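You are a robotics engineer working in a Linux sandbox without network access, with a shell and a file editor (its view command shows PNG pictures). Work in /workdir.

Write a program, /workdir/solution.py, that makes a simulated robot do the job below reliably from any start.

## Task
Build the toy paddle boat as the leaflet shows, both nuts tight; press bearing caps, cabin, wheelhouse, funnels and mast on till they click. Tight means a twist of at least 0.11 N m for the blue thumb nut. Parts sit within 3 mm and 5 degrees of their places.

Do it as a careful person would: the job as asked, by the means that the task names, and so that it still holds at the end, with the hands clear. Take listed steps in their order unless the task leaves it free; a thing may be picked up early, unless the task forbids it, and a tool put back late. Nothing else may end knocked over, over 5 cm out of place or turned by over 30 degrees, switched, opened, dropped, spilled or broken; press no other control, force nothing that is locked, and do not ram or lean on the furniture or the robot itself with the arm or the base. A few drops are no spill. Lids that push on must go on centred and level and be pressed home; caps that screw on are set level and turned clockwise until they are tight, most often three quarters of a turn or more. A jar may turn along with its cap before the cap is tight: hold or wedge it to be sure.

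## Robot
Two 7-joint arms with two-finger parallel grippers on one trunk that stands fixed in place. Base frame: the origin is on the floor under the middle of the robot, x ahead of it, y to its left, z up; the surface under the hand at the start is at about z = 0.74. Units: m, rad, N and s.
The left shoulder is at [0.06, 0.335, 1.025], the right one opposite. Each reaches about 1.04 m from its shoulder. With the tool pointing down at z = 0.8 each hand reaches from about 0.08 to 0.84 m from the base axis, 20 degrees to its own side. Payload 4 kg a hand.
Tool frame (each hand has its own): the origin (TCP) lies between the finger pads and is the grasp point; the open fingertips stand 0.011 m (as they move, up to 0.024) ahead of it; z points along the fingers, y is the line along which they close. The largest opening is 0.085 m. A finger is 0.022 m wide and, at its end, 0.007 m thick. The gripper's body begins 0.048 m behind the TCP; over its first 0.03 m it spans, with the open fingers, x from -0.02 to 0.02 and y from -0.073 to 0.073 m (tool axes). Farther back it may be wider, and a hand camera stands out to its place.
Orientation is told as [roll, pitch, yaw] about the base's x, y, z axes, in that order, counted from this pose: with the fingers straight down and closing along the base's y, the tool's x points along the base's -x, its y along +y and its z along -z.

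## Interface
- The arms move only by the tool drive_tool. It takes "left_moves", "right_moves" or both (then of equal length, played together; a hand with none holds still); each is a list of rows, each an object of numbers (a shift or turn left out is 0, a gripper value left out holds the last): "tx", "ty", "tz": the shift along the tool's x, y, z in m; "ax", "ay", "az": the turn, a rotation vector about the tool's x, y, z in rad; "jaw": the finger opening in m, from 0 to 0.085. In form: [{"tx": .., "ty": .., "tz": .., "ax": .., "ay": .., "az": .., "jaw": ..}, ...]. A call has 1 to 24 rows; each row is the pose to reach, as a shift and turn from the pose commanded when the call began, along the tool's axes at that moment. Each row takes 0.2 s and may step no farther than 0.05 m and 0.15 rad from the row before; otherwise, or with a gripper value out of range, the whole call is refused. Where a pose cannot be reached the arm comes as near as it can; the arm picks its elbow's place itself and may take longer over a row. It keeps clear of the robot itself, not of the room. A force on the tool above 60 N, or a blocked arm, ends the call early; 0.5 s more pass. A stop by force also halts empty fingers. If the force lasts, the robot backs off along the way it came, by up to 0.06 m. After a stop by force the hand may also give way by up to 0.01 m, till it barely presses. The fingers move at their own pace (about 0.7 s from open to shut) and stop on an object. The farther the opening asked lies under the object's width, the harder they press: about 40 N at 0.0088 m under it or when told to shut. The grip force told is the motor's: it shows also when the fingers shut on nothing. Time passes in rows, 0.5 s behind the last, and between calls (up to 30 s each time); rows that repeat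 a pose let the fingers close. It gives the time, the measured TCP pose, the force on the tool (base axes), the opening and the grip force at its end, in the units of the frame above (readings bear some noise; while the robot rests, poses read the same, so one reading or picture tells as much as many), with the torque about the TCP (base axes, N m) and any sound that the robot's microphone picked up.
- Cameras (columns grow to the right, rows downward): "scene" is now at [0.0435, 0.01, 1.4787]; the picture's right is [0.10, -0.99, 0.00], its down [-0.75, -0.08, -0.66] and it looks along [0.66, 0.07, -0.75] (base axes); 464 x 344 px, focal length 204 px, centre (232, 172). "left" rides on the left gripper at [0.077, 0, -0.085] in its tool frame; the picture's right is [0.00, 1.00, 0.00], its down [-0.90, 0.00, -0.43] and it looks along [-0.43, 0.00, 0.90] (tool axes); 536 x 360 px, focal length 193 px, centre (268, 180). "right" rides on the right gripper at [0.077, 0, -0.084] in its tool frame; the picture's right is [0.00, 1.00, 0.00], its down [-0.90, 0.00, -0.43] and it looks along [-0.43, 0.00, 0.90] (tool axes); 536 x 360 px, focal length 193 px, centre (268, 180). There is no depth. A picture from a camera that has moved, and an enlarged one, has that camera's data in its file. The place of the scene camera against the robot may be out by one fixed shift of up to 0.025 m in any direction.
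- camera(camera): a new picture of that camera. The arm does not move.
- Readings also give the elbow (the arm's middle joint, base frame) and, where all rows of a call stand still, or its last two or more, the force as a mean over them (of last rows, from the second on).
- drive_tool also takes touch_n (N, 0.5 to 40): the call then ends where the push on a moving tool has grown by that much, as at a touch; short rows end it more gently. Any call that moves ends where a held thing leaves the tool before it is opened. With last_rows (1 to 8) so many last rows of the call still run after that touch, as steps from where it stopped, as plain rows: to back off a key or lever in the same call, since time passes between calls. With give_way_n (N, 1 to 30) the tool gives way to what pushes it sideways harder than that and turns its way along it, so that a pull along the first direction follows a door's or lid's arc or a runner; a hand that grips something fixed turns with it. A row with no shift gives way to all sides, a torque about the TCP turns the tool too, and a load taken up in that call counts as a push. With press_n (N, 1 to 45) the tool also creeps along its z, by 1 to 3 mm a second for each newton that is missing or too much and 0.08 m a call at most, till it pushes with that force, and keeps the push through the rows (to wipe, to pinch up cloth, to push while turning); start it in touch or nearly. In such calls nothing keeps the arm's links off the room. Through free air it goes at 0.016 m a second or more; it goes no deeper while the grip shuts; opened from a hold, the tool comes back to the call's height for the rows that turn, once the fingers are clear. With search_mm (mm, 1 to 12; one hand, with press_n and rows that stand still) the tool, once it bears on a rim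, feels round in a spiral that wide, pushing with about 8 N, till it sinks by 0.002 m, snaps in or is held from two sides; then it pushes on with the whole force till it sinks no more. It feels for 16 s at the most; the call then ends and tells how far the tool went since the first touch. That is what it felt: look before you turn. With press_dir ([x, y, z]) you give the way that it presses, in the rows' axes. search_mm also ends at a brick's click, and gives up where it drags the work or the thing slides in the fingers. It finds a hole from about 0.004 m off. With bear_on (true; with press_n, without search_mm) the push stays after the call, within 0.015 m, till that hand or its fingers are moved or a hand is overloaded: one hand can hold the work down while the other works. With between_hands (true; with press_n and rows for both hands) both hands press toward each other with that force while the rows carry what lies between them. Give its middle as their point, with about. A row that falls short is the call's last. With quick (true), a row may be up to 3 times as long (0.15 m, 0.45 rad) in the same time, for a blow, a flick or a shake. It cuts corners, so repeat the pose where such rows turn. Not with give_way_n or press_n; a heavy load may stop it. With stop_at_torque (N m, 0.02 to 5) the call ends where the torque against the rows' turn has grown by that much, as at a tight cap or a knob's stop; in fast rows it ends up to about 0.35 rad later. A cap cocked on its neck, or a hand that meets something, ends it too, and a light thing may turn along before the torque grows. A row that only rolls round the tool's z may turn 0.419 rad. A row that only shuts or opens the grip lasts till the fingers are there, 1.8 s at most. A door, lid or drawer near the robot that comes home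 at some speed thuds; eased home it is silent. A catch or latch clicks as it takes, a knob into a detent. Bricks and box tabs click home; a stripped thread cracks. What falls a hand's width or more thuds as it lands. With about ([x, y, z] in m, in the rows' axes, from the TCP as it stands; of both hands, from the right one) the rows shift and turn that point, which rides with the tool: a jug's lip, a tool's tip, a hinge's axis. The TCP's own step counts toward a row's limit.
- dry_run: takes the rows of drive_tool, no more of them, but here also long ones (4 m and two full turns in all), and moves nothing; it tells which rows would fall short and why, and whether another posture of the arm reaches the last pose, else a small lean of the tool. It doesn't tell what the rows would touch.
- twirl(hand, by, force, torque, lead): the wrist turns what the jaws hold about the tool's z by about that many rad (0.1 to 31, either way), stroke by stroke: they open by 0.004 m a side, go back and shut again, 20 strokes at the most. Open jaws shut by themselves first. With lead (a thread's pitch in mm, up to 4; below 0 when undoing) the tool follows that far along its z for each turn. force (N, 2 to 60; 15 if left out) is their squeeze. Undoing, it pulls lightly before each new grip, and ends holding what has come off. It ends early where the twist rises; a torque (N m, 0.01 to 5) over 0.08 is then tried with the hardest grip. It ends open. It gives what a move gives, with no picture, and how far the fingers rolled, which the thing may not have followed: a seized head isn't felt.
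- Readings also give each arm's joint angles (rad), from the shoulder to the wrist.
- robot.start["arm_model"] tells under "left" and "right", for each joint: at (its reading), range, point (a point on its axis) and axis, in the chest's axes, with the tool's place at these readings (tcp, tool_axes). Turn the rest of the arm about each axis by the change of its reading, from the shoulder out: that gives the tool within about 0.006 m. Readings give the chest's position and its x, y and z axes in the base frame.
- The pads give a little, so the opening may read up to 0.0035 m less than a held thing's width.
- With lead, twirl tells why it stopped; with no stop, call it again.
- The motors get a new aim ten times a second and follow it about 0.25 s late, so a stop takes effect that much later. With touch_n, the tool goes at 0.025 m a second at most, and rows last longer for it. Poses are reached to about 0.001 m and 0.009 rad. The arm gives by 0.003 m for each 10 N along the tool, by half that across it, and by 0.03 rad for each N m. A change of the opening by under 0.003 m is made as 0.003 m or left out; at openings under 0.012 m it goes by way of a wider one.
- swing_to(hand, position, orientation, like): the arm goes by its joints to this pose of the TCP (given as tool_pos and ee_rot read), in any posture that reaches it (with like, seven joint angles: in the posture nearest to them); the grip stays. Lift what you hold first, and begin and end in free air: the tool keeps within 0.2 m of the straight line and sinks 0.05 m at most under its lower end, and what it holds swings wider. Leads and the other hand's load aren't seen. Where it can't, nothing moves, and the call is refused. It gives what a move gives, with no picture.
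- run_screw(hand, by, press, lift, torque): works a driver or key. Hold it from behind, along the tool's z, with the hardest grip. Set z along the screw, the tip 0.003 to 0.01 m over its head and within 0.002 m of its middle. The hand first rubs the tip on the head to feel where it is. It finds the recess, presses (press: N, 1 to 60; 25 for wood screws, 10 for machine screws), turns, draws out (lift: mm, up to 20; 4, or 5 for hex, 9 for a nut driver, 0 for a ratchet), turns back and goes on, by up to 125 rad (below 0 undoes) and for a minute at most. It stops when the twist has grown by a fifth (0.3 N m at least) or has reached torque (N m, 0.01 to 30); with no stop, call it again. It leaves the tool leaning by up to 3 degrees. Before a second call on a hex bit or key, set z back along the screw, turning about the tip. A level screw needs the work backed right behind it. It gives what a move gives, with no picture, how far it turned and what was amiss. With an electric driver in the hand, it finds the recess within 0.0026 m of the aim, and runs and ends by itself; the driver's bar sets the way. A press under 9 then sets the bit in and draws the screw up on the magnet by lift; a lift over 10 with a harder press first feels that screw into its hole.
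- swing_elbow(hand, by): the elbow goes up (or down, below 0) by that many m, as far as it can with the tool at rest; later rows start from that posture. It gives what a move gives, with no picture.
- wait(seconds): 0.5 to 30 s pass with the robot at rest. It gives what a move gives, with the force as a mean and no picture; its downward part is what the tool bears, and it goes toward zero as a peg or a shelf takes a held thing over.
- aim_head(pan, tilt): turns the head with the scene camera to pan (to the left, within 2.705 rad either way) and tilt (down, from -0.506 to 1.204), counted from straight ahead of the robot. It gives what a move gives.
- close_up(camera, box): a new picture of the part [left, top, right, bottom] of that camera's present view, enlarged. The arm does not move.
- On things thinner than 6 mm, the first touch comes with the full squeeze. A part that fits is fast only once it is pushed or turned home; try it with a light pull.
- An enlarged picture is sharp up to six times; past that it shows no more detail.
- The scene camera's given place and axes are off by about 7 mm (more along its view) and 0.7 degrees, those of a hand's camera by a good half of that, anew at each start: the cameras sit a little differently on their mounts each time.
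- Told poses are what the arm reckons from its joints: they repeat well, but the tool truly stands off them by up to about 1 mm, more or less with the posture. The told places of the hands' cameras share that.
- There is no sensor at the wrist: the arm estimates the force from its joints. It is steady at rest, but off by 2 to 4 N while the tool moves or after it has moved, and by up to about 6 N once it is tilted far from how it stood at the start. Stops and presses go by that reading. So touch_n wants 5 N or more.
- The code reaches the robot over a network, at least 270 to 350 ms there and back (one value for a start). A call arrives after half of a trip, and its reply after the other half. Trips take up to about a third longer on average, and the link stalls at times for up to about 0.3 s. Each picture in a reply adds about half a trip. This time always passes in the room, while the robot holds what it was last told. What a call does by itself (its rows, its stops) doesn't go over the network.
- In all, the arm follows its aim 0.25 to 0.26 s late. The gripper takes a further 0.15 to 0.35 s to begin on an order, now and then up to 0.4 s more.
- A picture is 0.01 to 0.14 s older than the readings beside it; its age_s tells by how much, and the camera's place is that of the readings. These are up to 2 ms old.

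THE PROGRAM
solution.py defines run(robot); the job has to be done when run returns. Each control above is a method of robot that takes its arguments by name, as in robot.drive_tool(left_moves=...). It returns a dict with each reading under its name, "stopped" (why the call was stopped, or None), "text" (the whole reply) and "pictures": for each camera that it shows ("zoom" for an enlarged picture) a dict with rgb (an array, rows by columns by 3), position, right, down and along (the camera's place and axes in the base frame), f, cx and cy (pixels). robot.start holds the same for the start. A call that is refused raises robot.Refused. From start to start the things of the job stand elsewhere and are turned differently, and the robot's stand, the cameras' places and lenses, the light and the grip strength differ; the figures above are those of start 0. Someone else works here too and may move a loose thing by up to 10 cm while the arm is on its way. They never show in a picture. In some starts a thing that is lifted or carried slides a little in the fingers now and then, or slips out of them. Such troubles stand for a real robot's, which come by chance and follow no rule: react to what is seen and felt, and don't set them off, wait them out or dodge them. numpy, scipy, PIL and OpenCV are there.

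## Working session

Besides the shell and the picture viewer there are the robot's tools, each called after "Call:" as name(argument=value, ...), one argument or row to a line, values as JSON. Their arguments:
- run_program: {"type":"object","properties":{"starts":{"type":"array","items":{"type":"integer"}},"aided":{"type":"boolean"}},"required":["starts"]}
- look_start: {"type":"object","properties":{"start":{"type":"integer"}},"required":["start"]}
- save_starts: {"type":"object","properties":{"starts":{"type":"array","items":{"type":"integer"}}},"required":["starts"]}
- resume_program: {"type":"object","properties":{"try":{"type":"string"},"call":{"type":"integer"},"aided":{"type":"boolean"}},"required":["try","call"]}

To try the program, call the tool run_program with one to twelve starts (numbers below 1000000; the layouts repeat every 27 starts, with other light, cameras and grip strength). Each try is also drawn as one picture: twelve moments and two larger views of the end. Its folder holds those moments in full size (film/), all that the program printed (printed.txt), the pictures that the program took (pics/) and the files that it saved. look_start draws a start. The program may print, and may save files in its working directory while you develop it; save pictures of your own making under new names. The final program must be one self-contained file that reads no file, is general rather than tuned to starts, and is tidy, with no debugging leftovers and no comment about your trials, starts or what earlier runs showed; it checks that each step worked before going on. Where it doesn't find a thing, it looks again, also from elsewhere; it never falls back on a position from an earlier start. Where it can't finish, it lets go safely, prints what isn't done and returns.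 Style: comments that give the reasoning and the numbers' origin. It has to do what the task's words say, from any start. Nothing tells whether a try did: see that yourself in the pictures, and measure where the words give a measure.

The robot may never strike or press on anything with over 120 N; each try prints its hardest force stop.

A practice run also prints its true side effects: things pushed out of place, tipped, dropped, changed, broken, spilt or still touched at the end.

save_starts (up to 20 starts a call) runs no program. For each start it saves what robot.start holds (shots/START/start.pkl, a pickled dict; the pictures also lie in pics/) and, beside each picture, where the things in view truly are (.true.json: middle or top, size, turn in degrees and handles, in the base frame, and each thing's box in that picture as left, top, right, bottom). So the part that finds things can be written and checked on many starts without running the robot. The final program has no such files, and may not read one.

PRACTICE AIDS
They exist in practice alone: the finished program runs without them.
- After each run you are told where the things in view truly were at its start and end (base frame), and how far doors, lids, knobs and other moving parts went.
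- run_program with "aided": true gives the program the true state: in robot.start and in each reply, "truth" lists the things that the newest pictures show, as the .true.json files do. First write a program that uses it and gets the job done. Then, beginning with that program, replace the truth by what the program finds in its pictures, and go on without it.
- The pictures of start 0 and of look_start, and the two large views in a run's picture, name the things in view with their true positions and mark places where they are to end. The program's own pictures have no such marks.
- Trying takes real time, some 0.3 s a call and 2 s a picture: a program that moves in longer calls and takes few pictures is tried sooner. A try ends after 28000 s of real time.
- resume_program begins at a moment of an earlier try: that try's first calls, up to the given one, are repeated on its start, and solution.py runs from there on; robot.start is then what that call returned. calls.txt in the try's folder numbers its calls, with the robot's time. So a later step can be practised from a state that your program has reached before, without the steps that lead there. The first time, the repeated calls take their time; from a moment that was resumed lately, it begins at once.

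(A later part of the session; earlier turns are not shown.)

View /workdir/view/a.png

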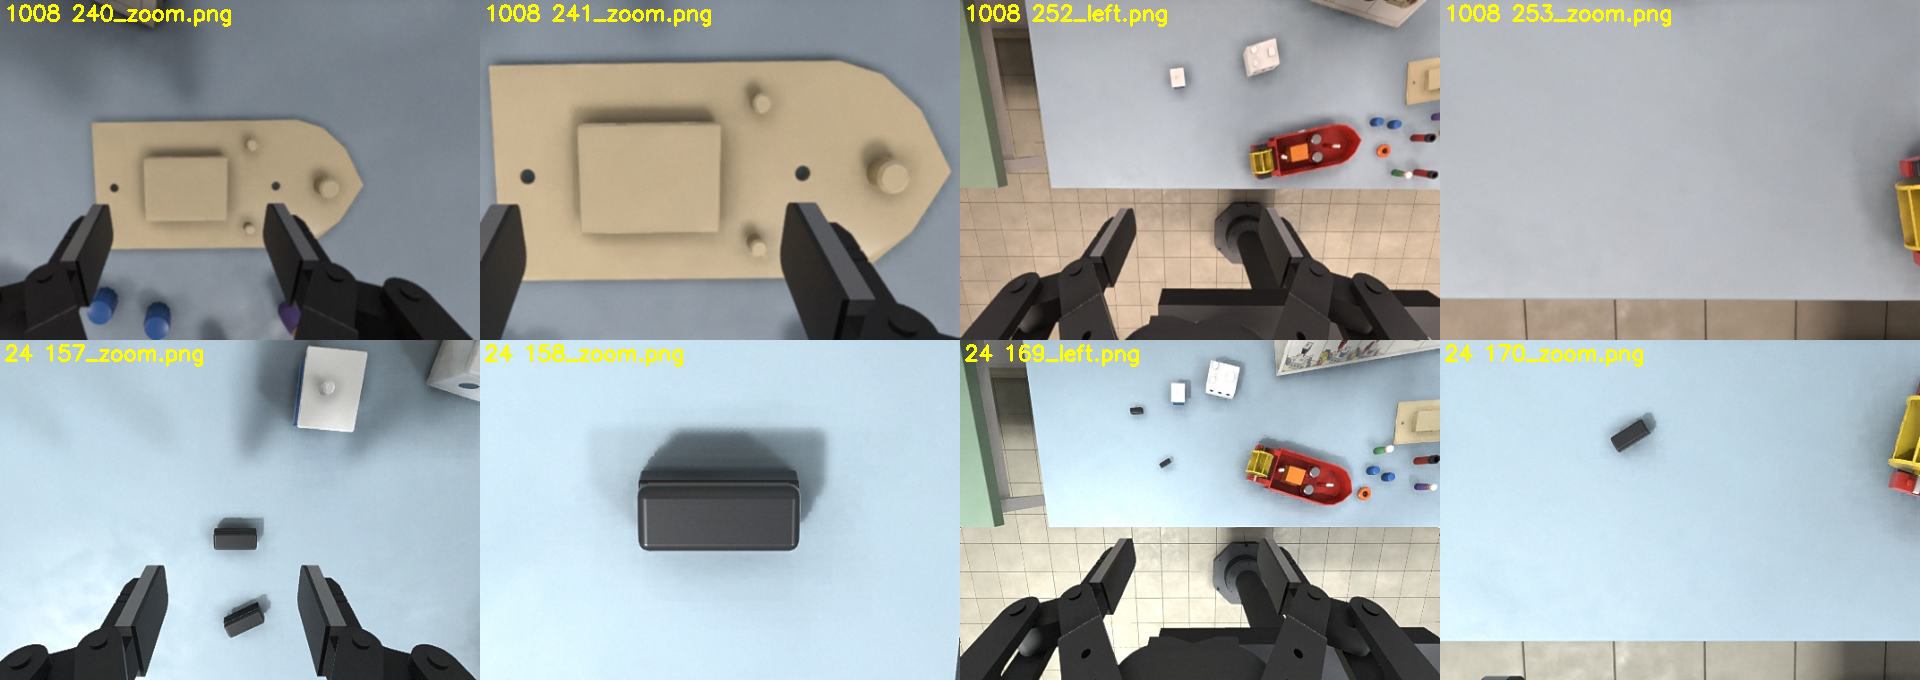

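Call:
run_program(
  starts=[2023,2011,1998,1999,2001,2003,2004,2006,2008,2010,2012,2016],
  aided=false,
)

```text
start 2023: the program ran to its end; ended at 2559 s after 950 calls; force stops 0; side effects: none; picture: runs/044_start2023/film.png
truly, at the start (base frame, m): red boat hull middle [0.737, 0.077, 0.767], turned -119.0 degrees; steel ballast weight middle [0.575, 0.202, 0.75], turned -79.0 degrees; steel ballast weight middle [0.609, 0.295, 0.75], turned -105.0 degrees; orange float block middle [0.627, 0.406, 0.754], turned -58.0 degrees; yellow paddle wheel middle [0.711, 0.301, 0.766], turned -81.0 degrees; cream deck middle [0.851, -0.195, 0.747], turned -68.0 degrees; green sailor middle [0.674, -0.204, 0.758], turned -108.0 degrees; purple sailor middle [0.56, -0.141, 0.758], turned -59.0 degrees; orange life ring middle [0.611, -0.109, 0.745], turned -87.0 degrees; black bearing cap middle [0.566, 0.321, 0.746], turned -67.0 degrees; blue thumb nut middle [0.577, -0.026, 0.749], turned -102.0 degrees; blue thumb nut middle [0.668, -0.1, 0.749], turned -127.0 degrees; white cabin middle [0.816, 0.309, 0.761], turned -74.0 degrees; blue wheelhouse middle [0.897, 0.338, 0.757], turned -133.0 degrees; red funnel middle [0.569, -0.206, 0.759], turned -99.0 degrees; red funnel middle [0.728, -0.331, 0.759], turned -128.0 degrees
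truly, at the end (base frame, m): red boat hull middle [0.64, 0.11, 0.767], turned -121.0 degrees; yellow paddle wheel middle [0.698, 0.208, 0.771], turned 59.0 degrees; cream deck middle [0.627, 0.087, 0.785], turned -121.0 degrees; green sailor middle [0.593, 0.089, 0.8], turned -63.0 degrees; purple sailor middle [0.646, 0.058, 0.8], turned -135.0 degrees; orange life ring middle [0.591, 0.024, 0.787], turned -58.0 degrees; black bearing cap middle [0.668, 0.226, 0.784], turned -121.0 degrees; black bearing cap middle [0.728, 0.19, 0.784], turned -121.0 degrees; blue thumb nut middle [0.608, 0.055, 0.791], turned -26.0 degrees; blue thumb nut middle [0.672, 0.163, 0.791], turned -60.0 degrees; white cabin middle [0.644, 0.115, 0.804], turned -121.0 degrees; blue wheelhouse middle [0.635, 0.1, 0.834], turned -121.0 degrees; red funnel middle [0.667, 0.126, 0.835], turned -28.0 degrees; red funnel middle [0.643, 0.141, 0.835], turned -128.0 degrees; yellow mast middle [0.637, 0.103, 0.867], turned -46.0 degrees
Trouble with the cabin: the left hand was stopped: stopped in row 4 (left hand): the held thing left the tool; the commanded pose is now the measured one.
Trouble with the cabin: no hand can get the cabin out and upright.
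Trouble with the cabin: no hand can get the cabin out and upright.
Trouble with the cabin: no hand can get the cabin out and upright.
Trouble with the cabin: no hand can get the cabin out and upright.
Trouble with the cabin: no hand can get the cabin out and upright.
The boat is built.

start 2011: the program ran to its end; ended at 1254 s after 503 calls; force stops 0; side effects: none; picture: runs/044_start2011/film.png
truly, at the start (base frame, m): red boat hull middle [0.719, 0.082, 0.767], turned -97.0 degrees; steel ballast weight middle [0.568, 0.181, 0.75], turned -106.0 degrees; steel ballast weight middle [0.614, 0.284, 0.75], turned -122.0 degrees; orange float block middle [0.655, 0.46, 0.754], turned -100.0 degrees; yellow paddle wheel middle [0.727, 0.282, 0.766], turned -94.0 degrees; cream deck middle [0.811, -0.238, 0.747], turned -84.0 degrees; green sailor middle [0.589, -0.216, 0.758], turned -92.0 degrees; purple sailor middle [0.584, -0.26, 0.758], turned -109.0 degrees; orange life ring middle [0.564, -0.137, 0.745], turned -84.0 degrees; black bearing cap middle [0.672, 0.387, 0.746], turned -89.0 degrees; black bearing cap middle [0.606, 0.343, 0.746], turned -57.0 degrees; blue thumb nut middle [0.71, -0.124, 0.749], turned -99.0 degrees; blue thumb nut middle [0.651, -0.212, 0.749], turned -85.0 degrees; white cabin middle [0.826, 0.328, 0.761], turned -91.0 degrees; blue wheelhouse middle [0.795, 0.441, 0.757], turned -120.0 degrees; red funnel middle [0.721, -0.257, 0.759], turned -57.0 degrees
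truly, at the end (base frame, m): red boat hull middle [0.669, 0.049, 0.767], turned -106.0 degrees; steel ballast weight middle [0.681, 0.013, 0.754], turned -92.0 degrees; steel ballast weight middle [0.639, 0.025, 0.754], turned -154.0 degrees; orange float block middle [0.674, 0.067, 0.758], turned 74.0 degrees; yellow paddle wheel middle [0.701, 0.159, 0.771], turned 74.0 degrees; cream deck middle [0.662, 0.023, 0.785], turned -106.0 degrees; green sailor middle [0.627, 0.017, 0.8], turned -33.0 degrees; purple sailor middle [0.687, 0.0, 0.8], turned -65.0 degrees; orange life ring middle [0.642, -0.046, 0.787], turned -54.0 degrees; black bearing cap middle [0.734, 0.149, 0.784], turned -106.0 degrees; black bearing cap middle [0.667, 0.169, 0.784], turned -106.0 degrees; blue thumb nut middle [0.651, -0.012, 0.791], turned -75.0 degrees; blue thumb nut middle [0.686, 0.109, 0.791], turned -44.0 degrees; white cabin middle [0.671, 0.055, 0.804], turned -106.0 degrees; blue wheelhouse middle [0.666, 0.038, 0.834], turned -106.0 degrees; red funnel middle [0.69, 0.071, 0.835], turned 0.0 degrees
The boat is built.

start 1998: the program ran to its end; ended at 1363 s after 538 calls; force stops 0; side effects: none; picture: runs/044_start1998/film.png
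truly, at the start (base frame, m): red boat hull middle [0.728, 0.087, 0.767], turned -74.0 degrees; steel ballast weight middle [0.59, 0.256, 0.75], turned -108.0 degrees; steel ballast weight middle [0.573, 0.33, 0.75], turned -107.0 degrees; orange float block middle [0.675, 0.458, 0.754], turned -58.0 degrees; yellow paddle wheel middle [0.668, 0.304, 0.766], turned -80.0 degrees; cream deck middle [0.87, -0.263, 0.747], turned -92.0 degrees; green sailor middle [0.626, -0.219, 0.758], turned -110.0 degrees; purple sailor middle [0.586, -0.188, 0.758], turned -70.0 degrees; orange life ring middle [0.582, -0.018, 0.745], turned -80.0 degrees; black bearing cap middle [0.649, 0.394, 0.746], turned -65.0 degrees; black bearing cap middle [0.704, 0.387, 0.746], turned -87.0 degrees; blue thumb nut middle [0.723, -0.087, 0.749], turned -63.0 degrees; blue thumb nut middle [0.689, -0.226, 0.749], turned -72.0 degrees; white cabin middle [0.798, 0.317, 0.761], turned -76.0 degrees; blue wheelhouse middle [0.789, 0.444, 0.757], turned -106.0 degrees; red funnel middle [0.767, -0.162, 0.759], turned -72.0 degrees
truly, at the end (base frame, m): red boat hull middle [0.649, 0.057, 0.767], turned -74.0 degrees; steel ballast weight middle [0.636, 0.02, 0.754], turned -92.0 degrees; steel ballast weight middle [0.679, 0.032, 0.754], turned -77.0 degrees; orange float block middle [0.644, 0.074, 0.758], turned -74.0 degrees; yellow paddle wheel middle [0.618, 0.166, 0.771], turned -74.0 degrees; cream deck middle [0.656, 0.031, 0.785], turned -74.0 degrees; green sailor middle [0.631, 0.008, 0.8], turned -19.0 degrees; purple sailor middle [0.691, 0.024, 0.8], turned -100.0 degrees; orange life ring middle [0.676, -0.039, 0.787], turned -35.0 degrees; black bearing cap middle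 [0.584, 0.157, 0.784], turned -74.0 degrees; black bearing cap middle [0.652, 0.176, 0.784], turned -75.0 degrees; blue thumb nut middle [0.632, 0.116, 0.791], turned -74.0 degrees; blue thumb nut middle [0.666, -0.005, 0.791], turned -14.0 degrees; white cabin middle [0.647, 0.063, 0.804], turned -74.0 degrees; blue wheelhouse middle [0.652, 0.046, 0.834], turned -74.0 degrees; red funnel middle [0.655, 0.087, 0.835], turned -13.0 degrees
Trouble with the weight: the fingers did not close on the weight.
The boat is built.

start 1999: the program ran to its end; ended at 1556 s after 615 calls; force stops 0; side effects: none; picture: runs/044_start1999/film.png
truly, at the start (base frame, m): red boat hull middle [0.71, 0.067, 0.767], turned -114.0 degrees; steel ballast weight middle [0.573, 0.233, 0.75], turned -85.0 degrees; steel ballast weight middle [0.579, 0.319, 0.75], turned -113.0 degrees; orange float block middle [0.631, 0.367, 0.754], turned -100.0 degrees; yellow paddle wheel middle [0.741, 0.287, 0.766], turned -103.0 degrees; cream deck middle [0.799, -0.234, 0.747], turned -101.0 degrees; green sailor middle [0.662, -0.143, 0.758], turned -84.0 degrees; purple sailor middle [0.701, -0.273, 0.758], turned -96.0 degrees; orange life ring middle [0.572, -0.03, 0.745], turned -68.0 degrees; black bearing cap middle [0.698, 0.407, 0.746], turned -86.0 degrees; black bearing cap middle [0.67, 0.272, 0.746], turned -102.0 degrees; blue thumb nut middle [0.704, -0.125, 0.749], turned -76.0 degrees; blue thumb nut middle [0.67, -0.184, 0.749], turned -115.0 degrees; white cabin middle [0.856, 0.288, 0.761], turned -97.0 degrees; blue wheelhouse middle [0.778, 0.395, 0.757], turned -101.0 degrees; red funnel middle [0.645, -0.28, 0.759], turned -86.0 degrees
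truly, at the end (base frame, m): red boat hull middle [0.667, 0.05, 0.767], turned -89.0 degrees; yellow paddle wheel middle [0.666, 0.163, 0.771], turned 91.0 degrees; cream deck middle [0.667, 0.021, 0.785], turned -90.0 degrees; green sailor middle [0.636, 0.006, 0.8], turned -131.0 degrees; purple sailor middle [0.698, 0.006, 0.8], turned -50.0 degrees; orange life ring middle [0.667, -0.051, 0.787], turned -27.0 degrees; black bearing cap middle [0.7, 0.164, 0.784], turned -90.0 degrees; black bearing cap middle [0.63, 0.163, 0.784], turned -89.0 degrees; blue thumb nut middle [0.667, -0.014, 0.791], turned -60.0 degrees; blue thumb nut middle [0.666, 0.112, 0.791], turned -100.0 degrees; white cabin middle [0.667, 0.055, 0.804], turned -90.0 degrees; blue wheelhouse middle [0.667, 0.037, 0.834], turned -90.0 degrees; red funnel middle [0.653, 0.076, 0.835], turned -86.0 degrees; red funnel middle [0.681, 0.076, 0.835], turned -36.0 degrees; yellow mast middle [0.667, 0.041, 0.867], turned 4.0 degrees
Trouble with the cap: the fingers did not close on the cap.
Trouble with the green sailor: the green sailor is not in the fingers as it should be.
Trouble with the green sailor: the right hand can't reach [ 663. -142.  779.].
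The boat is built.

start 2001: the program ran to its end; ended at 1303 s after 538 calls; force stops 0; side effects: none; picture: runs/044_start2001/film.png
truly, at the start (base frame, m): red boat hull middle [0.699, 0.084, 0.767], turned -79.0 degrees; steel ballast weight middle [0.558, 0.145, 0.75], turned -74.0 degrees; steel ballast weight middle [0.596, 0.228, 0.75], turned -88.0 degrees; orange float block middle [0.577, 0.415, 0.754], turned -109.0 degrees; yellow paddle wheel middle [0.717, 0.287, 0.766], turned -86.0 degrees; cream deck middle [0.821, -0.189, 0.747], turned -96.0 degrees; green sailor middle [0.719, -0.241, 0.758], turned -126.0 degrees; purple sailor middle [0.636, -0.183, 0.758], turned -89.0 degrees; orange life ring middle [0.591, -0.102, 0.745], turned -124.0 degrees; black bearing cap middle [0.688, 0.421, 0.746], turned -90.0 degrees; black bearing cap middle [0.726, 0.357, 0.746], turned -68.0 degrees; blue thumb nut middle [0.714, -0.148, 0.749], turned -92.0 degrees; blue thumb nut middle [0.673, -0.145, 0.749], turned -93.0 degrees; white cabin middle [0.812, 0.315, 0.761], turned -108.0 degrees; blue wheelhouse middle [0.752, 0.448, 0.757], turned -97.0 degrees; red funnel middle [0.655, -0.223, 0.759], turned -88.0 degrees
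truly, at the end (base frame, m): red boat hull middle [0.666, 0.078, 0.767], turned -106.0 degrees; yellow paddle wheel middle [0.697, 0.188, 0.771], turned 74.0 degrees; cream deck middle [0.659, 0.052, 0.785], turned -106.0 degrees; green sailor middle [0.625, 0.046, 0.8], turned -66.0 degrees; purple sailor middle [0.685, 0.029, 0.8], turned -15.0 degrees; orange life ring middle [0.639, -0.017, 0.787], turned -109.0 degrees; black bearing cap middle [0.731, 0.179, 0.784], turned -106.0 degrees; black bearing cap middle [0.664, 0.198, 0.784], turned -106.0 degrees; blue thumb nut middle [0.649, 0.017, 0.791], turned -74.0 degrees; blue thumb nut middle [0.683, 0.138, 0.791], turned -76.0 degrees; white cabin middle [0.668, 0.085, 0.804], turned -106.0 degrees; blue wheelhouse middle [0.663, 0.067, 0.834], turned -106.0 degrees; red funnel middle [0.661, 0.109, 0.835], turned -73.0 degrees; red funnel middle [0.688, 0.101, 0.835], turned 5.0 degrees; yellow mast middle [0.665, 0.071, 0.867], turned -28.0 degrees
Trouble with the nut: the fingers met something on their way down to the nut.
The boat is built.

start 2003: the program ran to its end; ended at 1243 s after 502 calls; force stops 0; side effects: none; picture: runs/044_start2003/film.png
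truly, at the start (base frame, m): red boat hull middle [0.699, 0.088, 0.767], turned -63.0 degrees; steel ballast weight middle [0.563, 0.276, 0.75], turned -118.0 degrees; steel ballast weight middle [0.602, 0.348, 0.75], turned -90.0 degrees; orange float block middle [0.584, 0.451, 0.754], turned -96.0 degrees; yellow paddle wheel middle [0.681, 0.282, 0.766], turned -99.0 degrees; cream deck middle [0.786, -0.208, 0.747], turned -97.0 degrees; green sailor middle [0.553, -0.13, 0.758], turned -74.0 degrees; purple sailor middle [0.679, -0.15, 0.758], turned -92.0 degrees; orange life ring middle [0.633, -0.142, 0.745], turned -99.0 degrees; black bearing cap middle [0.666, 0.409, 0.746], turned -88.0 degrees; black bearing cap middle [0.746, 0.408, 0.746], turned -75.0 degrees; blue thumb nut middle [0.657, -0.089, 0.749], turned -84.0 degrees; blue thumb nut middle [0.678, -0.193, 0.749], turned -98.0 degrees; white cabin middle [0.802, 0.318, 0.761], turned -48.0 degrees; blue wheelhouse middle [0.896, 0.377, 0.757], turned -72.0 degrees; red funnel middle [0.673, -0.249, 0.759], turned -113.0 degrees
truly, at the end (base frame, m): red boat hull middle [0.613, 0.09, 0.767], turned -81.0 degrees; steel ballast weight middle [0.597, 0.055, 0.754], turned -125.0 degrees; steel ballast weight middle [0.64, 0.062, 0.754], turned -66.0 degrees; orange float block middle [0.611, 0.109, 0.758], turned 99.0 degrees; yellow paddle wheel middle [0.596, 0.203, 0.771], turned 99.0 degrees; cream deck middle [0.617, 0.063, 0.785], turned -81.0 degrees; green sailor middle [0.589, 0.043, 0.8], turned 10.0 degrees; purple sailor middle [0.65, 0.053, 0.8], turned -23.0 degrees; orange life ring middle [0.629, -0.009, 0.787], turned -46.0 degrees; black bearing cap middle [0.631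, 0.208, 0.784], turned -82.0 degrees; black bearing cap middle [0.562, 0.198, 0.784], turned -81.0 degrees; blue thumb nut middle [0.623, 0.027, 0.791], turned -51.0 degrees; blue thumb nut middle [0.604, 0.152, 0.791], turned -70.0 degrees; white cabin middle [0.612, 0.096, 0.804], turned -81.0 degrees; blue wheelhouse middle [0.615, 0.078, 0.834], turned -81.0 degrees; red funnel middle [0.595, 0.115, 0.835], turned -134.0 degrees
The boat is built.

start 2004: the program ran to its end; ended at 1219 s after 500 calls; force stops 0; side effects: none; picture: runs/044_start2004/film.png
truly, at the start (base frame, m): red boat hull middle [0.691, 0.062, 0.767], turned -93.0 degrees; steel ballast weight middle [0.598, 0.279, 0.75], turned -86.0 degrees; steel ballast weight middle [0.559, 0.213, 0.75], turned -123.0 degrees; orange float block middle [0.641, 0.453, 0.754], turned -45.0 degrees; yellow paddle wheel middle [0.724, 0.255, 0.766], turned -78.0 degrees; cream deck middle [0.823, -0.193, 0.747], turned -98.0 degrees; green sailor middle [0.555, -0.193, 0.758], turned -88.0 degrees; purple sailor middle [0.605, -0.182, 0.758], turned -76.0 degrees; orange life ring middle [0.66, -0.139, 0.745], turned -91.0 degrees; black bearing cap middle [0.578, 0.38, 0.746], turned -120.0 degrees; black bearing cap middle [0.644, 0.378, 0.746], turned -98.0 degrees; blue thumb nut middle [0.799, -0.039, 0.749], turned -90.0 degrees; blue thumb nut middle [0.715, -0.189, 0.749], turned -106.0 degrees; white cabin middle [0.85, 0.257, 0.761], turned -49.0 degrees; blue wheelhouse middle [0.911, 0.348, 0.757], turned -125.0 degrees; red funnel middle [0.659, -0.271, 0.759], turned -83.0 degrees
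truly, at the end (base frame, m): red boat hull middle [0.649, 0.05, 0.767], turned -93.0 degrees; steel ballast weight middle [0.625, 0.02, 0.754], turned -104.0 degrees; steel ballast weight middle [0.669, 0.017, 0.754], turned -97.0 degrees; orange float block middle [0.649, 0.068, 0.758], turned -93.0 degrees; yellow paddle wheel middle [0.654, 0.164, 0.771], turned -93.0 degrees; cream deck middle [0.647, 0.023, 0.785], turned -93.0 degrees; green sailor middle [0.615, 0.009, 0.8], turned -14.0 degrees; purple sailor middle [0.677, 0.006, 0.8], turned -155.0 degrees; orange life ring middle [0.643, -0.049, 0.787], turned -79.0 degrees; black bearing cap middle [0.62, 0.166, 0.784], turned -93.0 degrees; black bearing cap middle [0.69, 0.162, 0.784], turned -93.0 degrees; blue thumb nut middle [0.652, 0.112, 0.791], turned -33.0 degrees; blue thumb nut middle [0.645, -0.013, 0.791], turned -60.0 degrees; white cabin middle [0.649, 0.056, 0.804], turned -93.0 degrees; blue wheelhouse middle [0.648, 0.038, 0.834], turned -93.0 degrees; red funnel middle [0.636, 0.078, 0.835], turned -87.0 degrees
The boat is built.

start 2006: the program ran to its end; ended at 1273 s after 499 calls; force stops 0; side effects: none; picture: runs/044_start2006/film.png
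truly, at the start (base frame, m): red boat hull middle [0.718, 0.062, 0.767], turned -94.0 degrees; steel ballast weight middle [0.726, 0.34, 0.75], turned -97.0 degrees; steel ballast weight middle [0.637, 0.341, 0.75], turned -114.0 degrees; orange float block middle [0.575, 0.405, 0.754], turned -97.0 degrees; yellow paddle wheel middle [0.671, 0.264, 0.766], turned -74.0 degrees; cream deck middle [0.832, -0.288, 0.747], turned -121.0 degrees; green sailor middle [0.698, -0.173, 0.758], turned -111.0 degrees; purple sailor middle [0.628, -0.237, 0.758], turned -89.0 degrees; orange life ring middle [0.616, -0.069, 0.745], turned -118.0 degrees; black bearing cap middle [0.775, 0.38, 0.746], turned -114.0 degrees; black bearing cap middle [0.704, 0.394, 0.746], turned -76.0 degrees; blue thumb nut middle [0.663, -0.126, 0.749], turned -78.0 degrees; blue thumb nut middle [0.656, -0.19, 0.749], turned -85.0 degrees; white cabin middle [0.818, 0.305, 0.761], turned -44.0 degrees; blue wheelhouse middle [0.883, 0.394, 0.757], turned -77.0 degrees; red funnel middle [0.648, -0.302, 0.759], turned -83.0 degrees
truly, at the end (base frame, m): red boat hull middle [0.657, 0.05, 0.767], turned -70.0 degrees; steel ballast weight middle [0.689, 0.027, 0.754], turned -65.0 degrees; steel ballast weight middle [0.648, 0.012, 0.754], turned -108.0 degrees; orange float block middle [0.651, 0.066, 0.758], turned 111.0 degrees; yellow paddle wheel middle [0.618, 0.156, 0.771], turned -70.0 degrees; cream deck middle [0.666, 0.023, 0.785], turned -70.0 degrees; green sailor middle [0.643, -0.002, 0.8], turned -15.0 degrees; purple sailor middle [0.701, 0.02, 0.8], turned -114.0 degrees; orange life ring middle [0.692, -0.045, 0.787], turned -173.0 degrees; black bearing cap middle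 [0.585, 0.144, 0.784], turned -70.0 degrees; black bearing cap middle [0.651, 0.169, 0.784], turned -70.0 degrees; blue thumb nut middle [0.636, 0.108, 0.791], turned -128.0 degrees; blue thumb nut middle [0.679, -0.01, 0.791], turned -40.0 degrees; white cabin middle [0.655, 0.055, 0.804], turned -70.0 degrees; blue wheelhouse middle [0.661, 0.038, 0.834], turned -70.0 degrees; red funnel middle [0.634, 0.07, 0.835], turned -78.0 degrees
The boat is built.

start 2008: the program ran to its end; ended at 1387 s after 544 calls; force stops 0; side effects: none; picture: runs/044_start2008/film.png
truly, at the start (base frame, m): red boat hull middle [0.734, 0.088, 0.767], turned -66.0 degrees; steel ballast weight middle [0.565, 0.255, 0.75], turned -102.0 degrees; steel ballast weight middle [0.565, 0.338, 0.75], turned -82.0 degrees; orange float block middle [0.676, 0.462, 0.754], turned -107.0 degrees; yellow paddle wheel middle [0.703, 0.309, 0.766], turned -89.0 degrees; cream deck middle [0.842, -0.269, 0.747], turned -60.0 degrees; green sailor middle [0.636, -0.204, 0.758], turned -127.0 degrees; purple sailor middle [0.698, -0.149, 0.758], turned -106.0 degrees; orange life ring middle [0.58, -0.022, 0.745], turned -126.0 degrees; black bearing cap middle [0.8, 0.262, 0.746], turned -94.0 degrees; black bearing cap middle [0.608, 0.265, 0.746], turned -81.0 degrees; blue thumb nut middle [0.58, -0.077, 0.749], turned -66.0 degrees; blue thumb nut middle [0.683, -0.22, 0.749], turned -117.0 degrees; white cabin middle [0.841, 0.329, 0.761], turned -93.0 degrees; blue wheelhouse middle [0.883, 0.425, 0.757], turned -132.0 degrees; red funnel middle [0.666, -0.273, 0.759], turned -58.0 degrees
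truly, at the end (base frame, m): red boat hull middle [0.675, 0.021, 0.767], turned -85.0 degrees; yellow paddle wheel middle [0.665, 0.134, 0.771], turned -85.0 degrees; cream deck middle [0.678, -0.007, 0.785], turned -85.0 degrees; green sailor middle [0.649, -0.026, 0.8], turned -47.0 degrees; purple sailor middle [0.71, -0.02, 0.8], turned -56.0 degrees; orange life ring middle [0.685, -0.079, 0.787], turned -90.0 degrees; black bearing cap middle [0.63, 0.131, 0.784], turned -85.0 degrees; black bearing cap middle [0.699, 0.137, 0.784], turned -85.0 degrees; blue thumb nut middle [0.681, -0.043, 0.791], turned -25.0 degrees; blue thumb nut middle [0.669, 0.082, 0.791], turned -49.0 degrees; white cabin middle [0.675, 0.026, 0.804], turned -85.0 degrees; blue wheelhouse middle [0.677, 0.008, 0.834], turned -85.0 degrees; red funnel middle [0.659, 0.046, 0.835], turned -68.0 degrees; red funnel middle [0.687, 0.049, 0.835], turned -29.0 degrees; yellow mast middle [0.676, 0.012, 0.867], turned 42.0 degrees
Trouble with the cabin: the left hand was stopped: stopped in row 4 (left hand): the held thing left the tool; the commanded pose is now the measured one.
The boat is built.

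start 2010: the program ran to its end; ended at 1393 s after 541 calls; force stops 0; side effects: none; picture: runs/044_start2010/film.png
truly, at the start (base frame, m): red boat hull middle [0.696, 0.054, 0.767], turned -79.0 degrees; steel ballast weight middle [0.608, 0.239, 0.75], turned -98.0 degrees; steel ballast weight middle [0.575, 0.339, 0.75], turned -96.0 degrees; orange float block middle [0.573, 0.445, 0.754], turned -71.0 degrees; yellow paddle wheel middle [0.686, 0.314, 0.766], turned -95.0 degrees; cream deck middle [0.874, -0.233, 0.747], turned -64.0 degrees; green sailor middle [0.705, -0.128, 0.758], turned -117.0 degrees; purple sailor middle [0.713, -0.203, 0.758], turned -91.0 degrees; orange life ring middle [0.57, -0.131, 0.745], turned -89.0 degrees; black bearing cap middle [0.754, 0.338, 0.746], turned -82.0 degrees; black bearing cap middle [0.763, 0.401, 0.746], turned -82.0 degrees; blue thumb nut middle [0.818, -0.075, 0.749], turned -84.0 degrees; blue thumb nut middle [0.655, -0.116, 0.749], turned -61.0 degrees; white cabin middle [0.82, 0.217, 0.761], turned -76.0 degrees; blue wheelhouse middle [0.801, 0.305, 0.757], turned -79.0 degrees; red funnel middle [0.73, -0.259, 0.759], turned -92.0 degrees
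truly, at the end (base frame, m): red boat hull middle [0.615, 0.053, 0.767], turned -80.0 degrees; yellow paddle wheel middle [0.596, 0.165, 0.771], turned 100.0 degrees; cream deck middle [0.62, 0.026, 0.785], turned -80.0 degrees; green sailor middle [0.593, 0.006, 0.8], turned -31.0 degrees; purple sailor middle [0.653, 0.017, 0.8], turned -21.0 degrees; orange life ring middle [0.633, -0.045, 0.787], turned -112.0 degrees; black bearing cap middle [0.56, 0.159, 0.784], turned -80.0 degrees; black bearing cap middle [0.629, 0.171, 0.784], turned -80.0 degrees; blue thumb nut middle [0.604, 0.114, 0.791], turned -14.0 degrees; blue thumb nut middle [0.626, -0.01, 0.791], turned -78.0 degrees; white cabin middle [0.614, 0.059, 0.804], turned -80.0 degrees; blue wheelhouse middle [0.618, 0.041, 0.834], turned -80.0 degrees; red funnel middle [0.597, 0.077, 0.835], turned -82.0 degrees; red funnel middle [0.625, 0.082, 0.835], turned -56.0 degrees; yellow mast middle [0.617, 0.045, 0.867], turned 5.0 degrees
Trouble with the ring: the right hand was stopped: stopped in row 4 (right hand): the held thing left the tool; the commanded pose is now the measured one.
The boat is built.

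start 2012: the program ran to its end; ended at 1303 s after 520 calls; force stops 0; side effects: none; picture: runs/044_start2012/film.png
truly, at the start (base frame, m): red boat hull middle [0.669, 0.053, 0.767], turned -90.0 degrees; steel ballast weight middle [0.628, 0.245, 0.75], turned -89.0 degrees; steel ballast weight middle [0.569, 0.334, 0.75], turned -101.0 degrees; orange float block middle [0.637, 0.316, 0.754], turned -89.0 degrees; yellow paddle wheel middle [0.725, 0.248, 0.766], turned -86.0 degrees; cream deck middle [0.799, -0.215, 0.747], turned -78.0 degrees; green sailor middle [0.574, -0.066, 0.758], turned -50.0 degrees; purple sailor middle [0.62, -0.282, 0.758], turned -55.0 degrees; orange life ring middle [0.578, -0.121, 0.745], turned -116.0 degrees; black bearing cap middle [0.646, 0.417, 0.746], turned -116.0 degrees; black bearing cap middle [0.713, 0.415, 0.746], turned -55.0 degrees; blue thumb nut middle [0.746, -0.07, 0.749], turned -100.0 degrees; blue thumb nut middle [0.691, -0.227, 0.749], turned -98.0 degrees; white cabin middle [0.815, 0.26, 0.761], turned -77.0 degrees; blue wheelhouse middle [0.87, 0.363, 0.757], turned -79.0 degrees; red funnel middle [0.653, -0.176, 0.759], turned -54.0 degrees
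truly, at the end (base frame, m): red boat hull middle [0.669, 0.052, 0.767], turned -91.0 degrees; yellow paddle wheel middle [0.671, 0.165, 0.771], turned -91.0 degrees; cream deck middle [0.669, 0.025, 0.785], turned -91.0 degrees; green sailor middle [0.637, 0.01, 0.8], turned -111.0 degrees; purple sailor middle [0.7, 0.008, 0.8], turned 18.0 degrees; orange life ring middle [0.667, -0.047, 0.787], turned -72.0 degrees; black bearing cap middle [0.636, 0.166, 0.784], turned -91.0 degrees; black bearing cap middle [0.706, 0.165, 0.784], turned -91.0 degrees; blue thumb nut middle [0.67, 0.114, 0.791], turned -151.0 degrees; blue thumb nut middle [0.668, -0.012, 0.791], turned -37.0 degrees; white cabin middle [0.67, 0.058, 0.804], turned -91.0 degrees; blue wheelhouse middle [0.669, 0.04, 0.834], turned -91.0 degrees; red funnel middle [0.684, 0.079, 0.835], turned -55.0 degrees; red funnel middle [0.656, 0.08, 0.835], turned -102.0 degrees; yellow mast middle [0.669, 0.044, 0.867], turned -62.0 degrees
Trouble with the ring: the fingers did not close on the ring.
The boat is built.

start 2016: the program ran to its end; ended at 1333 s after 535 calls; force stops 0; side effects: none; picture: runs/044_start2016/film.png
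truly, at the start (base frame, m): red boat hull middle [0.712, 0.086, 0.767], turned -61.0 degrees; steel ballast weight middle [0.645, 0.339, 0.75], turned -81.0 degrees; steel ballast weight middle [0.59, 0.308, 0.75], turned -87.0 degrees; orange float block middle [0.592, 0.448, 0.754], turned -72.0 degrees; yellow paddle wheel middle [0.723, 0.279, 0.766], turned -97.0 degrees; cream deck middle [0.832, -0.242, 0.747], turned -85.0 degrees; green sailor middle [0.735, -0.187, 0.758], turned -121.0 degrees; purple sailor middle [0.578, -0.193, 0.758], turned -107.0 degrees; orange life ring middle [0.567, -0.024, 0.745], turned -57.0 degrees; black bearing cap middle [0.787, 0.394, 0.746], turned -104.0 degrees; black bearing cap middle [0.707, 0.396, 0.746], turned -93.0 degrees; blue thumb nut middle [0.695, -0.112, 0.749], turned -114.0 degrees; blue thumb nut middle [0.657, -0.2, 0.749], turned -87.0 degrees; white cabin middle [0.833, 0.308, 0.761], turned -82.0 degrees; blue wheelhouse middle [0.918, 0.375, 0.757], turned -94.0 degrees; red funnel middle [0.742, -0.288, 0.759], turned -86.0 degrees
truly, at the end (base frame, m): red boat hull middle [0.638, 0.047, 0.767], turned -70.0 degrees; steel ballast weight middle [0.628, 0.01, 0.754], turned -52.0 degrees; steel ballast weight middle [0.67, 0.025, 0.754], turned 128.0 degrees; orange float block middle [0.632, 0.064, 0.758], turned -70.0 degrees; yellow paddle wheel middle [0.599, 0.154, 0.771], turned 110.0 degrees; cream deck middle [0.647, 0.021, 0.785], turned -70.0 degrees; green sailor middle [0.623, -0.004, 0.8], turned -87.0 degrees; purple sailor middle [0.681, 0.017, 0.8], turned -133.0 degrees; orange life ring middle [0.672, -0.047, 0.787], turned -8.0 degrees; black bearing cap middle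 [0.567, 0.143, 0.784], turned -70.0 degrees; black bearing cap middle [0.632, 0.166, 0.784], turned -70.0 degrees; blue thumb nut middle [0.617, 0.106, 0.791], turned -68.0 degrees; blue thumb nut middle [0.66, -0.013, 0.791], turned -39.0 degrees; white cabin middle [0.636, 0.053, 0.804], turned -70.0 degrees; blue wheelhouse middle [0.642, 0.036, 0.834], turned -70.0 degrees; red funnel middle [0.616, 0.068, 0.835], turned -67.0 degrees
Trouble with the weight: the left hand was stopped: stopped in row 3 (left hand): the held thing left the tool; the commanded pose is now the measured one.
The boat is built.
```

```bash
cd /workdir && cp solution.py /tmp/final_v10.py && rm -rf /tmp/src_v10 && cp -r src /tmp/src_v10; for s in 2023 2001 1999; do echo == $s; grep -n "camera\|twirl" runs/044_start$s/calls.txt | cut -d: -f2 | tr '\n' ';'; echo; ls runs/044_start$s/pics | grep -E "(left|right|scene).png" | tr '\n' ' '; echo; done; sed -n '/def relocate/,/def free_hands/p' solution.py; sed -n '/^Pinch = /,/^Step = /p' solution.py
```

```text
== 2023
10 15.0 s camera;20 30.7 s camera;24 46.9 s camera;28 54.5 s camera;33 67.1 s camera;245 504.5 s twirl;250 574.9 s twirl;255 625.5 s twirl;260 643.8 s twirl;298 773.2 s twirl;303 844.3 s twirl;308 885.0 s twirl;314 909.0 s twirl;399 1054.0 s camera;403 1062.6 s camera;408 1073.3 s camera;414 1080.6 s camera;421 1089.5 s camera;427 1104.2 s camera;457 1223.2 s camera;461 1231.9 s camera;466 1241.8 s camera;472 1249.3 s camera;479 1258.3 s camera;485 1270.1 s camera;507 1369.2 s camera;511 1378.3 s camera;516 1389.3 s camera;522 1396.2 s camera;529 1404.5 s camera;535 1414.9 s camera;556 1511.0 s camera;560 1519.1 s camera;565 1528.9 s camera;571 1535.8 s camera;578 1543.8 s camera;584 1554.5 s camera;605 1649.2 s camera;609 1658.2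 s camera;614 1668.2 s camera;620 1675.0 s camera;627 1683.9 s camera;633 1695.3 s camera;654 1790.1 s camera;658 1798.1 s camera;663 1808.3 s camera;669 1814.8 s camera;676 1822.9 s camera;682 1833.3 s camera;
000_left.png 000_right.png 000_scene.png 012_left.png 024_right.png 030_left.png 035_left.png 041_right.png 448_left.png 452_left.png 457_right.png 463_right.png 470_left.png 477_left.png 508_left.png 513_left.png 518_right.png 524_right.png 531_left.png 537_left.png 560_left.png 564_left.png 569_right.png 576_right.png 583_left.png 589_left.png 611_left.png 615_left.png 620_right.png 626_right.png 634_left.png 640_left.png 662_left.png 666_left.png 671_right.png 677_right.png 684_left.png 690_left.png 712_left.png 716_left.png 721_right.png 727_right.png 734_left.png 740_left.png 
== 2001
10 15.2 s camera;20 30.7 s camera;24 47.2 s camera;28 56.4 s camera;33 68.1 s camera;241 486.0 s twirl;246 557.6 s twirl;251 608.5 s twirl;256 628.0 s twirl;296 765.4 s twirl;301 835.4 s twirl;306 876.7 s twirl;321 907.2 s camera;325 913.5 s camera;330 922.1 s camera;346 968.7 s twirl;
000_left.png 000_right.png 000_scene.png 012_left.png 024_right.png 030_left.png 035_left.png 041_right.png 367_left.png 371_left.png 376_right.png 
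== 1999
10 16.1 s camera;20 31.6 s camera;24 47.9 s camera;28 59.1 s camera;33 78.6 s camera;39 96.0 s camera;179 349.1 s camera;183 357.6 s camera;188 375.7 s camera;194 391.1 s camera;289 651.9 s twirl;294 722.3 s twirl;299 773.6 s twirl;304 791.3 s twirl;341 922.8 s twirl;346 993.5 s twirl;351 1035.2 s twirl;357 1058.1 s twirl;419 1163.2 s camera;423 1172.3 s camera;428 1188.6 s camera;434 1201.5 s camera;
000_left.png 000_right.png 000_scene.png 012_left.png 024_right.png 030_left.png 035_left.png 042_right.png 051_right.png 212_left.png 217_left.png 222_right.png 229_right.png 471_left.png 475_left.png 480_right.png 486_right.png 
    def relocate(self, plan, T):
        """Carry out one of plan_rescues' plans; gives the part as it is seen at its new place."""
        hand, thing = plan.hand, plan.thing
        self.use(hand)
        self.travel(hand, shifted(thing.T @ plan.take, (0, 0, 55)), jaw=max(plan.opening, 60))
        picture = hand.look(np.vstack([thing.points - 7, thing.points + 7]))
        blockers = self.table.blockers(picture, thing.at, [t for t in self.table.things if t is not thing])
        start = hunt(thing.shape, [thing.T], grid((6, 0.7), (6, 0.7)), picture, blockers, 0.7)
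        seen = refine(thing.shape, Guess(thing.T, (3, 3, 0.3, 1e-4, 1e-4, 0.02)), picture, blockers, start)
        if seen.support < 0.4:
            raise Trouble(f"the {thing.kind} is not where it lay")
        thing.T = seen.T
        self.lift_off(plan)
        self.set_down(hand, T @ inv(hand.load.T), room=20)
        thing = self.look_round(thing.kind, apply(T, thing.shape.middle))
        if not thing:
            raise Trouble(f"the {plan.thing.kind} is not where it was put")
        self.table.things.append(standing(thing) or thing)
        return self.table.things[-1]

    def bring_out(self, thing):
        """Stand a part up at a free place, by quarter turns; if it is boxed in, move a neighbour first."""
        for _ in range(6):
            loose = sorted((t for t in self.table.things if t.kind != "hull" and norm(t.at - thing.at) < 120),
                           key=lambda t: (t is not thing, norm(t.at - thing.at)))
            on_table = thing.points[:, 2].min() < TABLE_Z + 1
            choices = product(loose, [pinch_holds]) if on_table else product([thing], [pinch_holds, skew_holds])
            plans = (found for t, holds in choices for found in plan_rescues(self.hands, t, self.table, holds))
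            plan, T = next(plans, (None, None))
            if not plan:
                if on_table:        # the boat may be what is in the way
                    self.shift_boat(leave=thing.points[::20])
                break
            moved = self.relocate(plan, T)
            if plan.thing is thing:
                thing = moved
                if standing(thing):
                    return
        raise Trouble(f"no hand can get the {thing.kind} out and upright")

    # ------------------------------------------------------------ the whole job

    def free_hands(self):
Pinch = namedtuple("Pinch", "axis width point slack give", defaults=[(0, 0, 0), 0.0])
PINCHES = {
    "weight": [Pinch(1, 24.0, (0, 0, 10), (0, 0, 6)), Pinch(2, 20.0, (0, 0, 10))],
    "float": [Pinch(axis, width, (0, 0, 14), (14, 11, 8)) for axis, width in enumerate((41.8, 35.7, 27.6))],
    "wheel": [Pinch(1, 48.4, (0, 0, 48))] + [Pinch(0, 53.8, (0, y, 26.6)) for y in (-22, 22)],
    "cap": [Pinch(axis, width, (0, 0, 6), (9, 0, 0)) for axis, width in enumerate((29.8, 11.8, 11.8))],
    "deck": [Pinch(0, 61.9, (BLOCK_X, 0, 9)), Pinch(1, 45.9, (BLOCK_X, 0, 9))],
    "nut": [Pinch(1, 21.6, (0, 0, 9)), Pinch(2, 18.0, (0, 0, 9))],
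    "purple sailor": [Pinch(1, 17.4, (0, 0, 13)), Pinch(2, 35.5, (0, 0, 17.7))],
    "green sailor": [Pinch(1, 17.4, (0, 0, 13)), Pinch(2, 35.5, (0, 0, 17.7))],
    "ring": [Pinch(1, 34.0, (0, 0, 5)), Pinch(2, 9.9, (0, 0, 5))],
    "cabin": [Pinch(axis, width, (0, 0, 19), (24, 17, 9)) for axis, width in enumerate((67.9, 51.9))],
    "wheelhouse": [Pinch(axis, width, (1, 0, 24), (9, 12, 0)) for axis, width in enumerate((31.9, 37.9))],
    "funnel": [Pinch(1, 18.8, (0, 0, 15), (0, 0, 10)), Pinch(1, 20.8, (0, 0, 33)), Pinch(2, 37.9, (0, 0, 19))],
    "mast": [Pinch(1, 7.7, (0, 0, 25.5)), Pinch(1, 18.2, (0, 0, 6))],
}
# Close to the table the camera stops the tool at a tilt of -0.57 and the wrist at 1.25. That
# is just enough to turn a part by a quarter between taking it and setting it down.
STEEP_TILTS = (0.0, 0.3, -0.3, 0.6, -0.45, 1.12, 1.25, -0.55, 1.02)


def spun_level(thing):
    """A round part's pose, spun about its axis so that its x lies level; the wheel's z ends up."""
    shape, up = thing.shape, thing.T[2, :3]
    if thing.kind == "wheel":
        return thing.T @ pose(shape.middle, (0, np.arctan2(up[0], up[2]), 0)) @ pose(-shape.middle)
    return thing.T if KINDS[thing.kind].period else thing.T @ flat(yaw=np.arctan2(-up[0], up[1]))


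def pinch_holds(thing):
    """Each way to hold a part and to rest it after: pinch, tool in the part's frame, side up, tilt then."""
    up, cloud = thing.T[2, :3], thing.shape.cloud
    # Among other things, a part may be within reach only near its upper end.
    rises = [np.multiply(p.slack, np.clip(2 * up, -1, 1)) * (np.arange(3) != p.axis) for p in PINCHES[thing.kind]]
    higher = [p._replace(point=p.point + rise) for p, rise in zip(PINCHES[thing.kind], rises) if norm(rise) > 3]
    for pinch in PINCHES[thing.kind] + higher:
        spins = ACROSS if KINDS[thing.kind].period or pinch.axis == 2 else ROUND
        for spin, tilt, (deep, ahead) in product(spins, STEEP_TILTS, ((7, 0), (2, 0), (5, 6), (5, -6))):
            y = np.eye(3)[2] * np.cos(spin) if pinch.axis == 2 else flat(yaw=spin)[:3, pinch.axis]
            if abs(y @ up) > 0.5:
                continue
            z = unit((y @ up) * y - up)
            hold = pose(pinch.point)
            hold[:3, :3] = np.column_stack([np.cross(y, z), y, z])
            hold = hold @ pose(turn=(0, tilt, 0)) @ pose((ahead, 0, deep - tip_ahead(pinch.width)))
            side = np.eye(3)[0 if pinch.axis == 2 else 2]
            for rest in (side, -side, np.cross(y, side), np.cross(side, y)):
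                rest_tilt = np.arctan2(hold[:3, 0] @ rest, -hold[:3, 2] @ rest)
                if not min(STEEP_TILTS) - 0.04 < rest_tilt < max(STEEP_TILTS) + 0.04:
                    continue
                T = hold
                for normal, floor in ((up, TABLE_Z - thing.at[2]), (rest, (cloud @ rest).min())):
                    lack = floor + 1.2 - (hand_points(T, pinch.width) @ normal).min()
                    T = shifted(T, max(lack, 0) * unit(normal - (normal @ y) * y))
                x, _, z = apply(inv(T), pinch.point)
                bite = min(tip_ahead(pinch.width) - z, 11 - abs(x))     # how far the pads cover the point
                if bite > (-2.5 if thing.kind == "cap" else 1.5):       # the cap's flat ends hold at a corner
                    yield pinch, T, rest, rest_tilt, bite


def skew_holds(thing):
    """Holds like pinch_holds', but at any heading, for a part that lies caged in or on the boat.

    The pads then meet its corners, which will do where those lie opposite, within 20 degrees.
    """
    points = thing.points
    spots = (points.mean(0), points[points[:, 2] > points[:, 2].max() - 12].mean(0))
    for at, yaw, tilt, ahead, deep in product(spots, ROUND, (0, 0.3, -0.3), (0, 6, -6), (2, 7)):
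        tips = tool_pose(at, yaw, tilt) @ pose((ahead, 0, deep))
        q = apply(inv(tips), points)
        q = q[(np.abs(q[:, 0]) < 11) & (q[:, 2] < 0)]       # what lies between the pads
        if len(q):
            low, high = q[:, 1].min(), q[:, 1].max()
            contacts = np.array([q[np.abs(q[:, 1] - y) < 1].mean(0)[::2] for y in (low, high)])
            width, bite = high - low, min(11 - np.abs(contacts[:, 0]).max(), -contacts[:, 1].max())
            if width < 72 and bite > 2 and norm(contacts[1] - contacts[0]) < 0.36 * width:
                hold = inv(thing.T) @ tips @ pose((0, (low + high) / 2, -tip_ahead(width)))
                yield Pinch(1, width, apply(inv(thing.T), at), give=0.4 * width), hold, thing.T[2, :3], tilt, bite


def plan_rescues(hands, thing, table, holds):
    """Plans, best first, to bring a part to a free place and nearer to upright; each with its pose there."""
    thing.T = spun_level(thing)
    shape, leaflet = thing.shape, table.leaflet.points
    others = table.points(but=thing)
    near = others[norm(others - thing.at) < 300]
    around = np.vstack([near, thing.points])
    takes = []
    for pinch, hold, rest, rest_tilt, bite in holds(thing):
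        # Each quarter turn that is still to do costs more than any awkward pose.
        base = 0 if upright(thing.kind, rest) else 40 if rest[2] > -0.5 else 80
        for hand, (room, penalty) in product(hands, ((12, 0), (6, 3))):
            cost = stance_cost(hand, thing.T @ hold, pinch.width + room, around, leaflet)
            # The fingers must be free when shut, too, or they might pinch a thin wall along with the part.
            if np.isfinite(cost) and clearance(thing.T @ hold, pinch.width + 1, near) > 0:
                cost += base + penalty + max(0, 6 - bite) + norm(pinch.point - shape.middle) / 4
                cost += 2 * abs(rest_tilt) + 3 * norm((thing.T @ hold)[:2, 2])
                takes.append((cost, hand, pinch, room, hold, rest, rest_tilt))
    # Free places near the robot's middle, where both hands reach, but a roll away from the edge.
    radius = norm(shape.cloud - shape.middle).max()
    places = grid((130, 20), (440, 20)) + (WORK_AREA[0, 0] + 185 + radius / 2, 40, 0)
    nearest = cKDTree(np.vstack([others, leaflet])[:, :2]).query
    room = nearest(places[:, :2])[0] - min(radius, 55)
    price = norm(places - (WORK_AREA[0, 0], 0, 0)) / 60 + 150 / np.clip(room, 1, 70)
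    order = np.argsort(price)[:80:4]
    for cost, hand, pinch, extra, hold, rest, rest_tilt in sorted(takes, key=lambda take: take[0])[:60:2]:
        best = (np.inf, None)
        for yaw in ROUND:
            R = tool_pose((0, 0, 0), yaw, rest_tilt) @ inv(hold)
            R = shifted(R, (*-apply(R, shape.middle)[:2], TABLE_Z - apply(R, shape.cloud)[:, 2].min()))
            for k in order:
                T = shifted(R, places[k])
                total = price[k] + strain(hand, T @ hold)
                if thing.kind == "wheel":               # if it rolls, then along the table's edge
                    total += 10 * abs(T[1, 1])
                if not upright(thing.kind, rest):       # it should lie so that the next turn is easy
                    top = np.arctan2(*T[1::-1, 1 if thing.kind == "wheel" else 2])
                    total += min(strain(each, tool_pose(T[:3, 3], top + turn, tilt))
                                 for each in hands for turn, tilt in ((0, -0.45), (np.pi, 1.12)))
                if total < best[0] and nearest(apply(T, shape.cloud[::9])[:, :2])[0].min() > 12:
                    total += stance_cost(hand, T @ hold, pinch.width + 20, others, leaflet)
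                    best = min(best, (total, T), key=lambda b: b[0])
        if best[1] is not None:
            yield Plan(cost + best[0], hand, thing, pinch, pinch.width + extra, hold, hold), best[1]


def stud_reach(hands, T):
    """The reach that the left and the right arm have to spare straight over the stud on their side."""
    studs = sorted(apply(T, [(x, 0, 70) for x in STUDS]), key=lambda p: -p[1])
    return np.array([hand.spare_reach(pose(stud, (np.pi, 0, 0))) for hand, stud in zip(hands, studs)])


def plan_berth(hands, boat, table, leave):
    """Where to slide the boat, along a free way, so that its studs are in easy reach and it is off these points."""
    others = np.vstack([table.points(but=boat)[::7], table.leaflet.points])
    others = others[(norm(others[:, :2] - boat.at[:2]) < 380) & (others[:, 2] < TABLE_Z + 80)]
    low, high = boat.shape.cloud[:, :2].min(0), boat.shape.cloud[:, :2].max(0)

    def slid(step):
        return flat(*(boat.at[:2] + step[:2]), TABLE_Z, yaw_of(boat.T) + step[2])

    def gaps(step, points):
        q = apply(inv(slid(step)), points)[:, :2]
        return norm(np.maximum(np.maximum(low - q, q - high), 0))

    def cost(step):
        short = np.maximum(60 - stud_reach(hands, slid(step)), 0)
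        near = 40 - gaps(step, leave).min(initial=40)
        return (short ** 2).sum() / 40 + 3 * near + 0.05 * norm(step[:2]) + 15 * abs(step[2])

    least, best = np.minimum(15, gaps(np.zeros(3), others) - 1), (np.inf, boat.T)
    for price, step in sorted(((cost(s), s) for s in grid((150, 10), (100, 10), (0.46, 0.15))), key=lambda c: c[0]):
        if price > best[0]:
            break
        way = np.array([gaps(share * step, others) for share in np.linspace(0.2, 1, 5)])
        if (way > least).all() and apply(slid(step), PLAN @ np.eye(2, 3))[:, 0].min() > WORK_AREA[0, 0] + 20:
            best = min(best, (price + 40 - way[-1].min(initial=40), slid(step)), key=lambda b: b[0])
    return best[1]


# ---------------------------------------------------------------- building

# The leaflet's steps: the part, the part it goes on, its place in that one's frame, how far it
# slides over its peg or into its pocket, and how it is fastened.
Step = namedtuple("Step", "kind on place travel fit")
```

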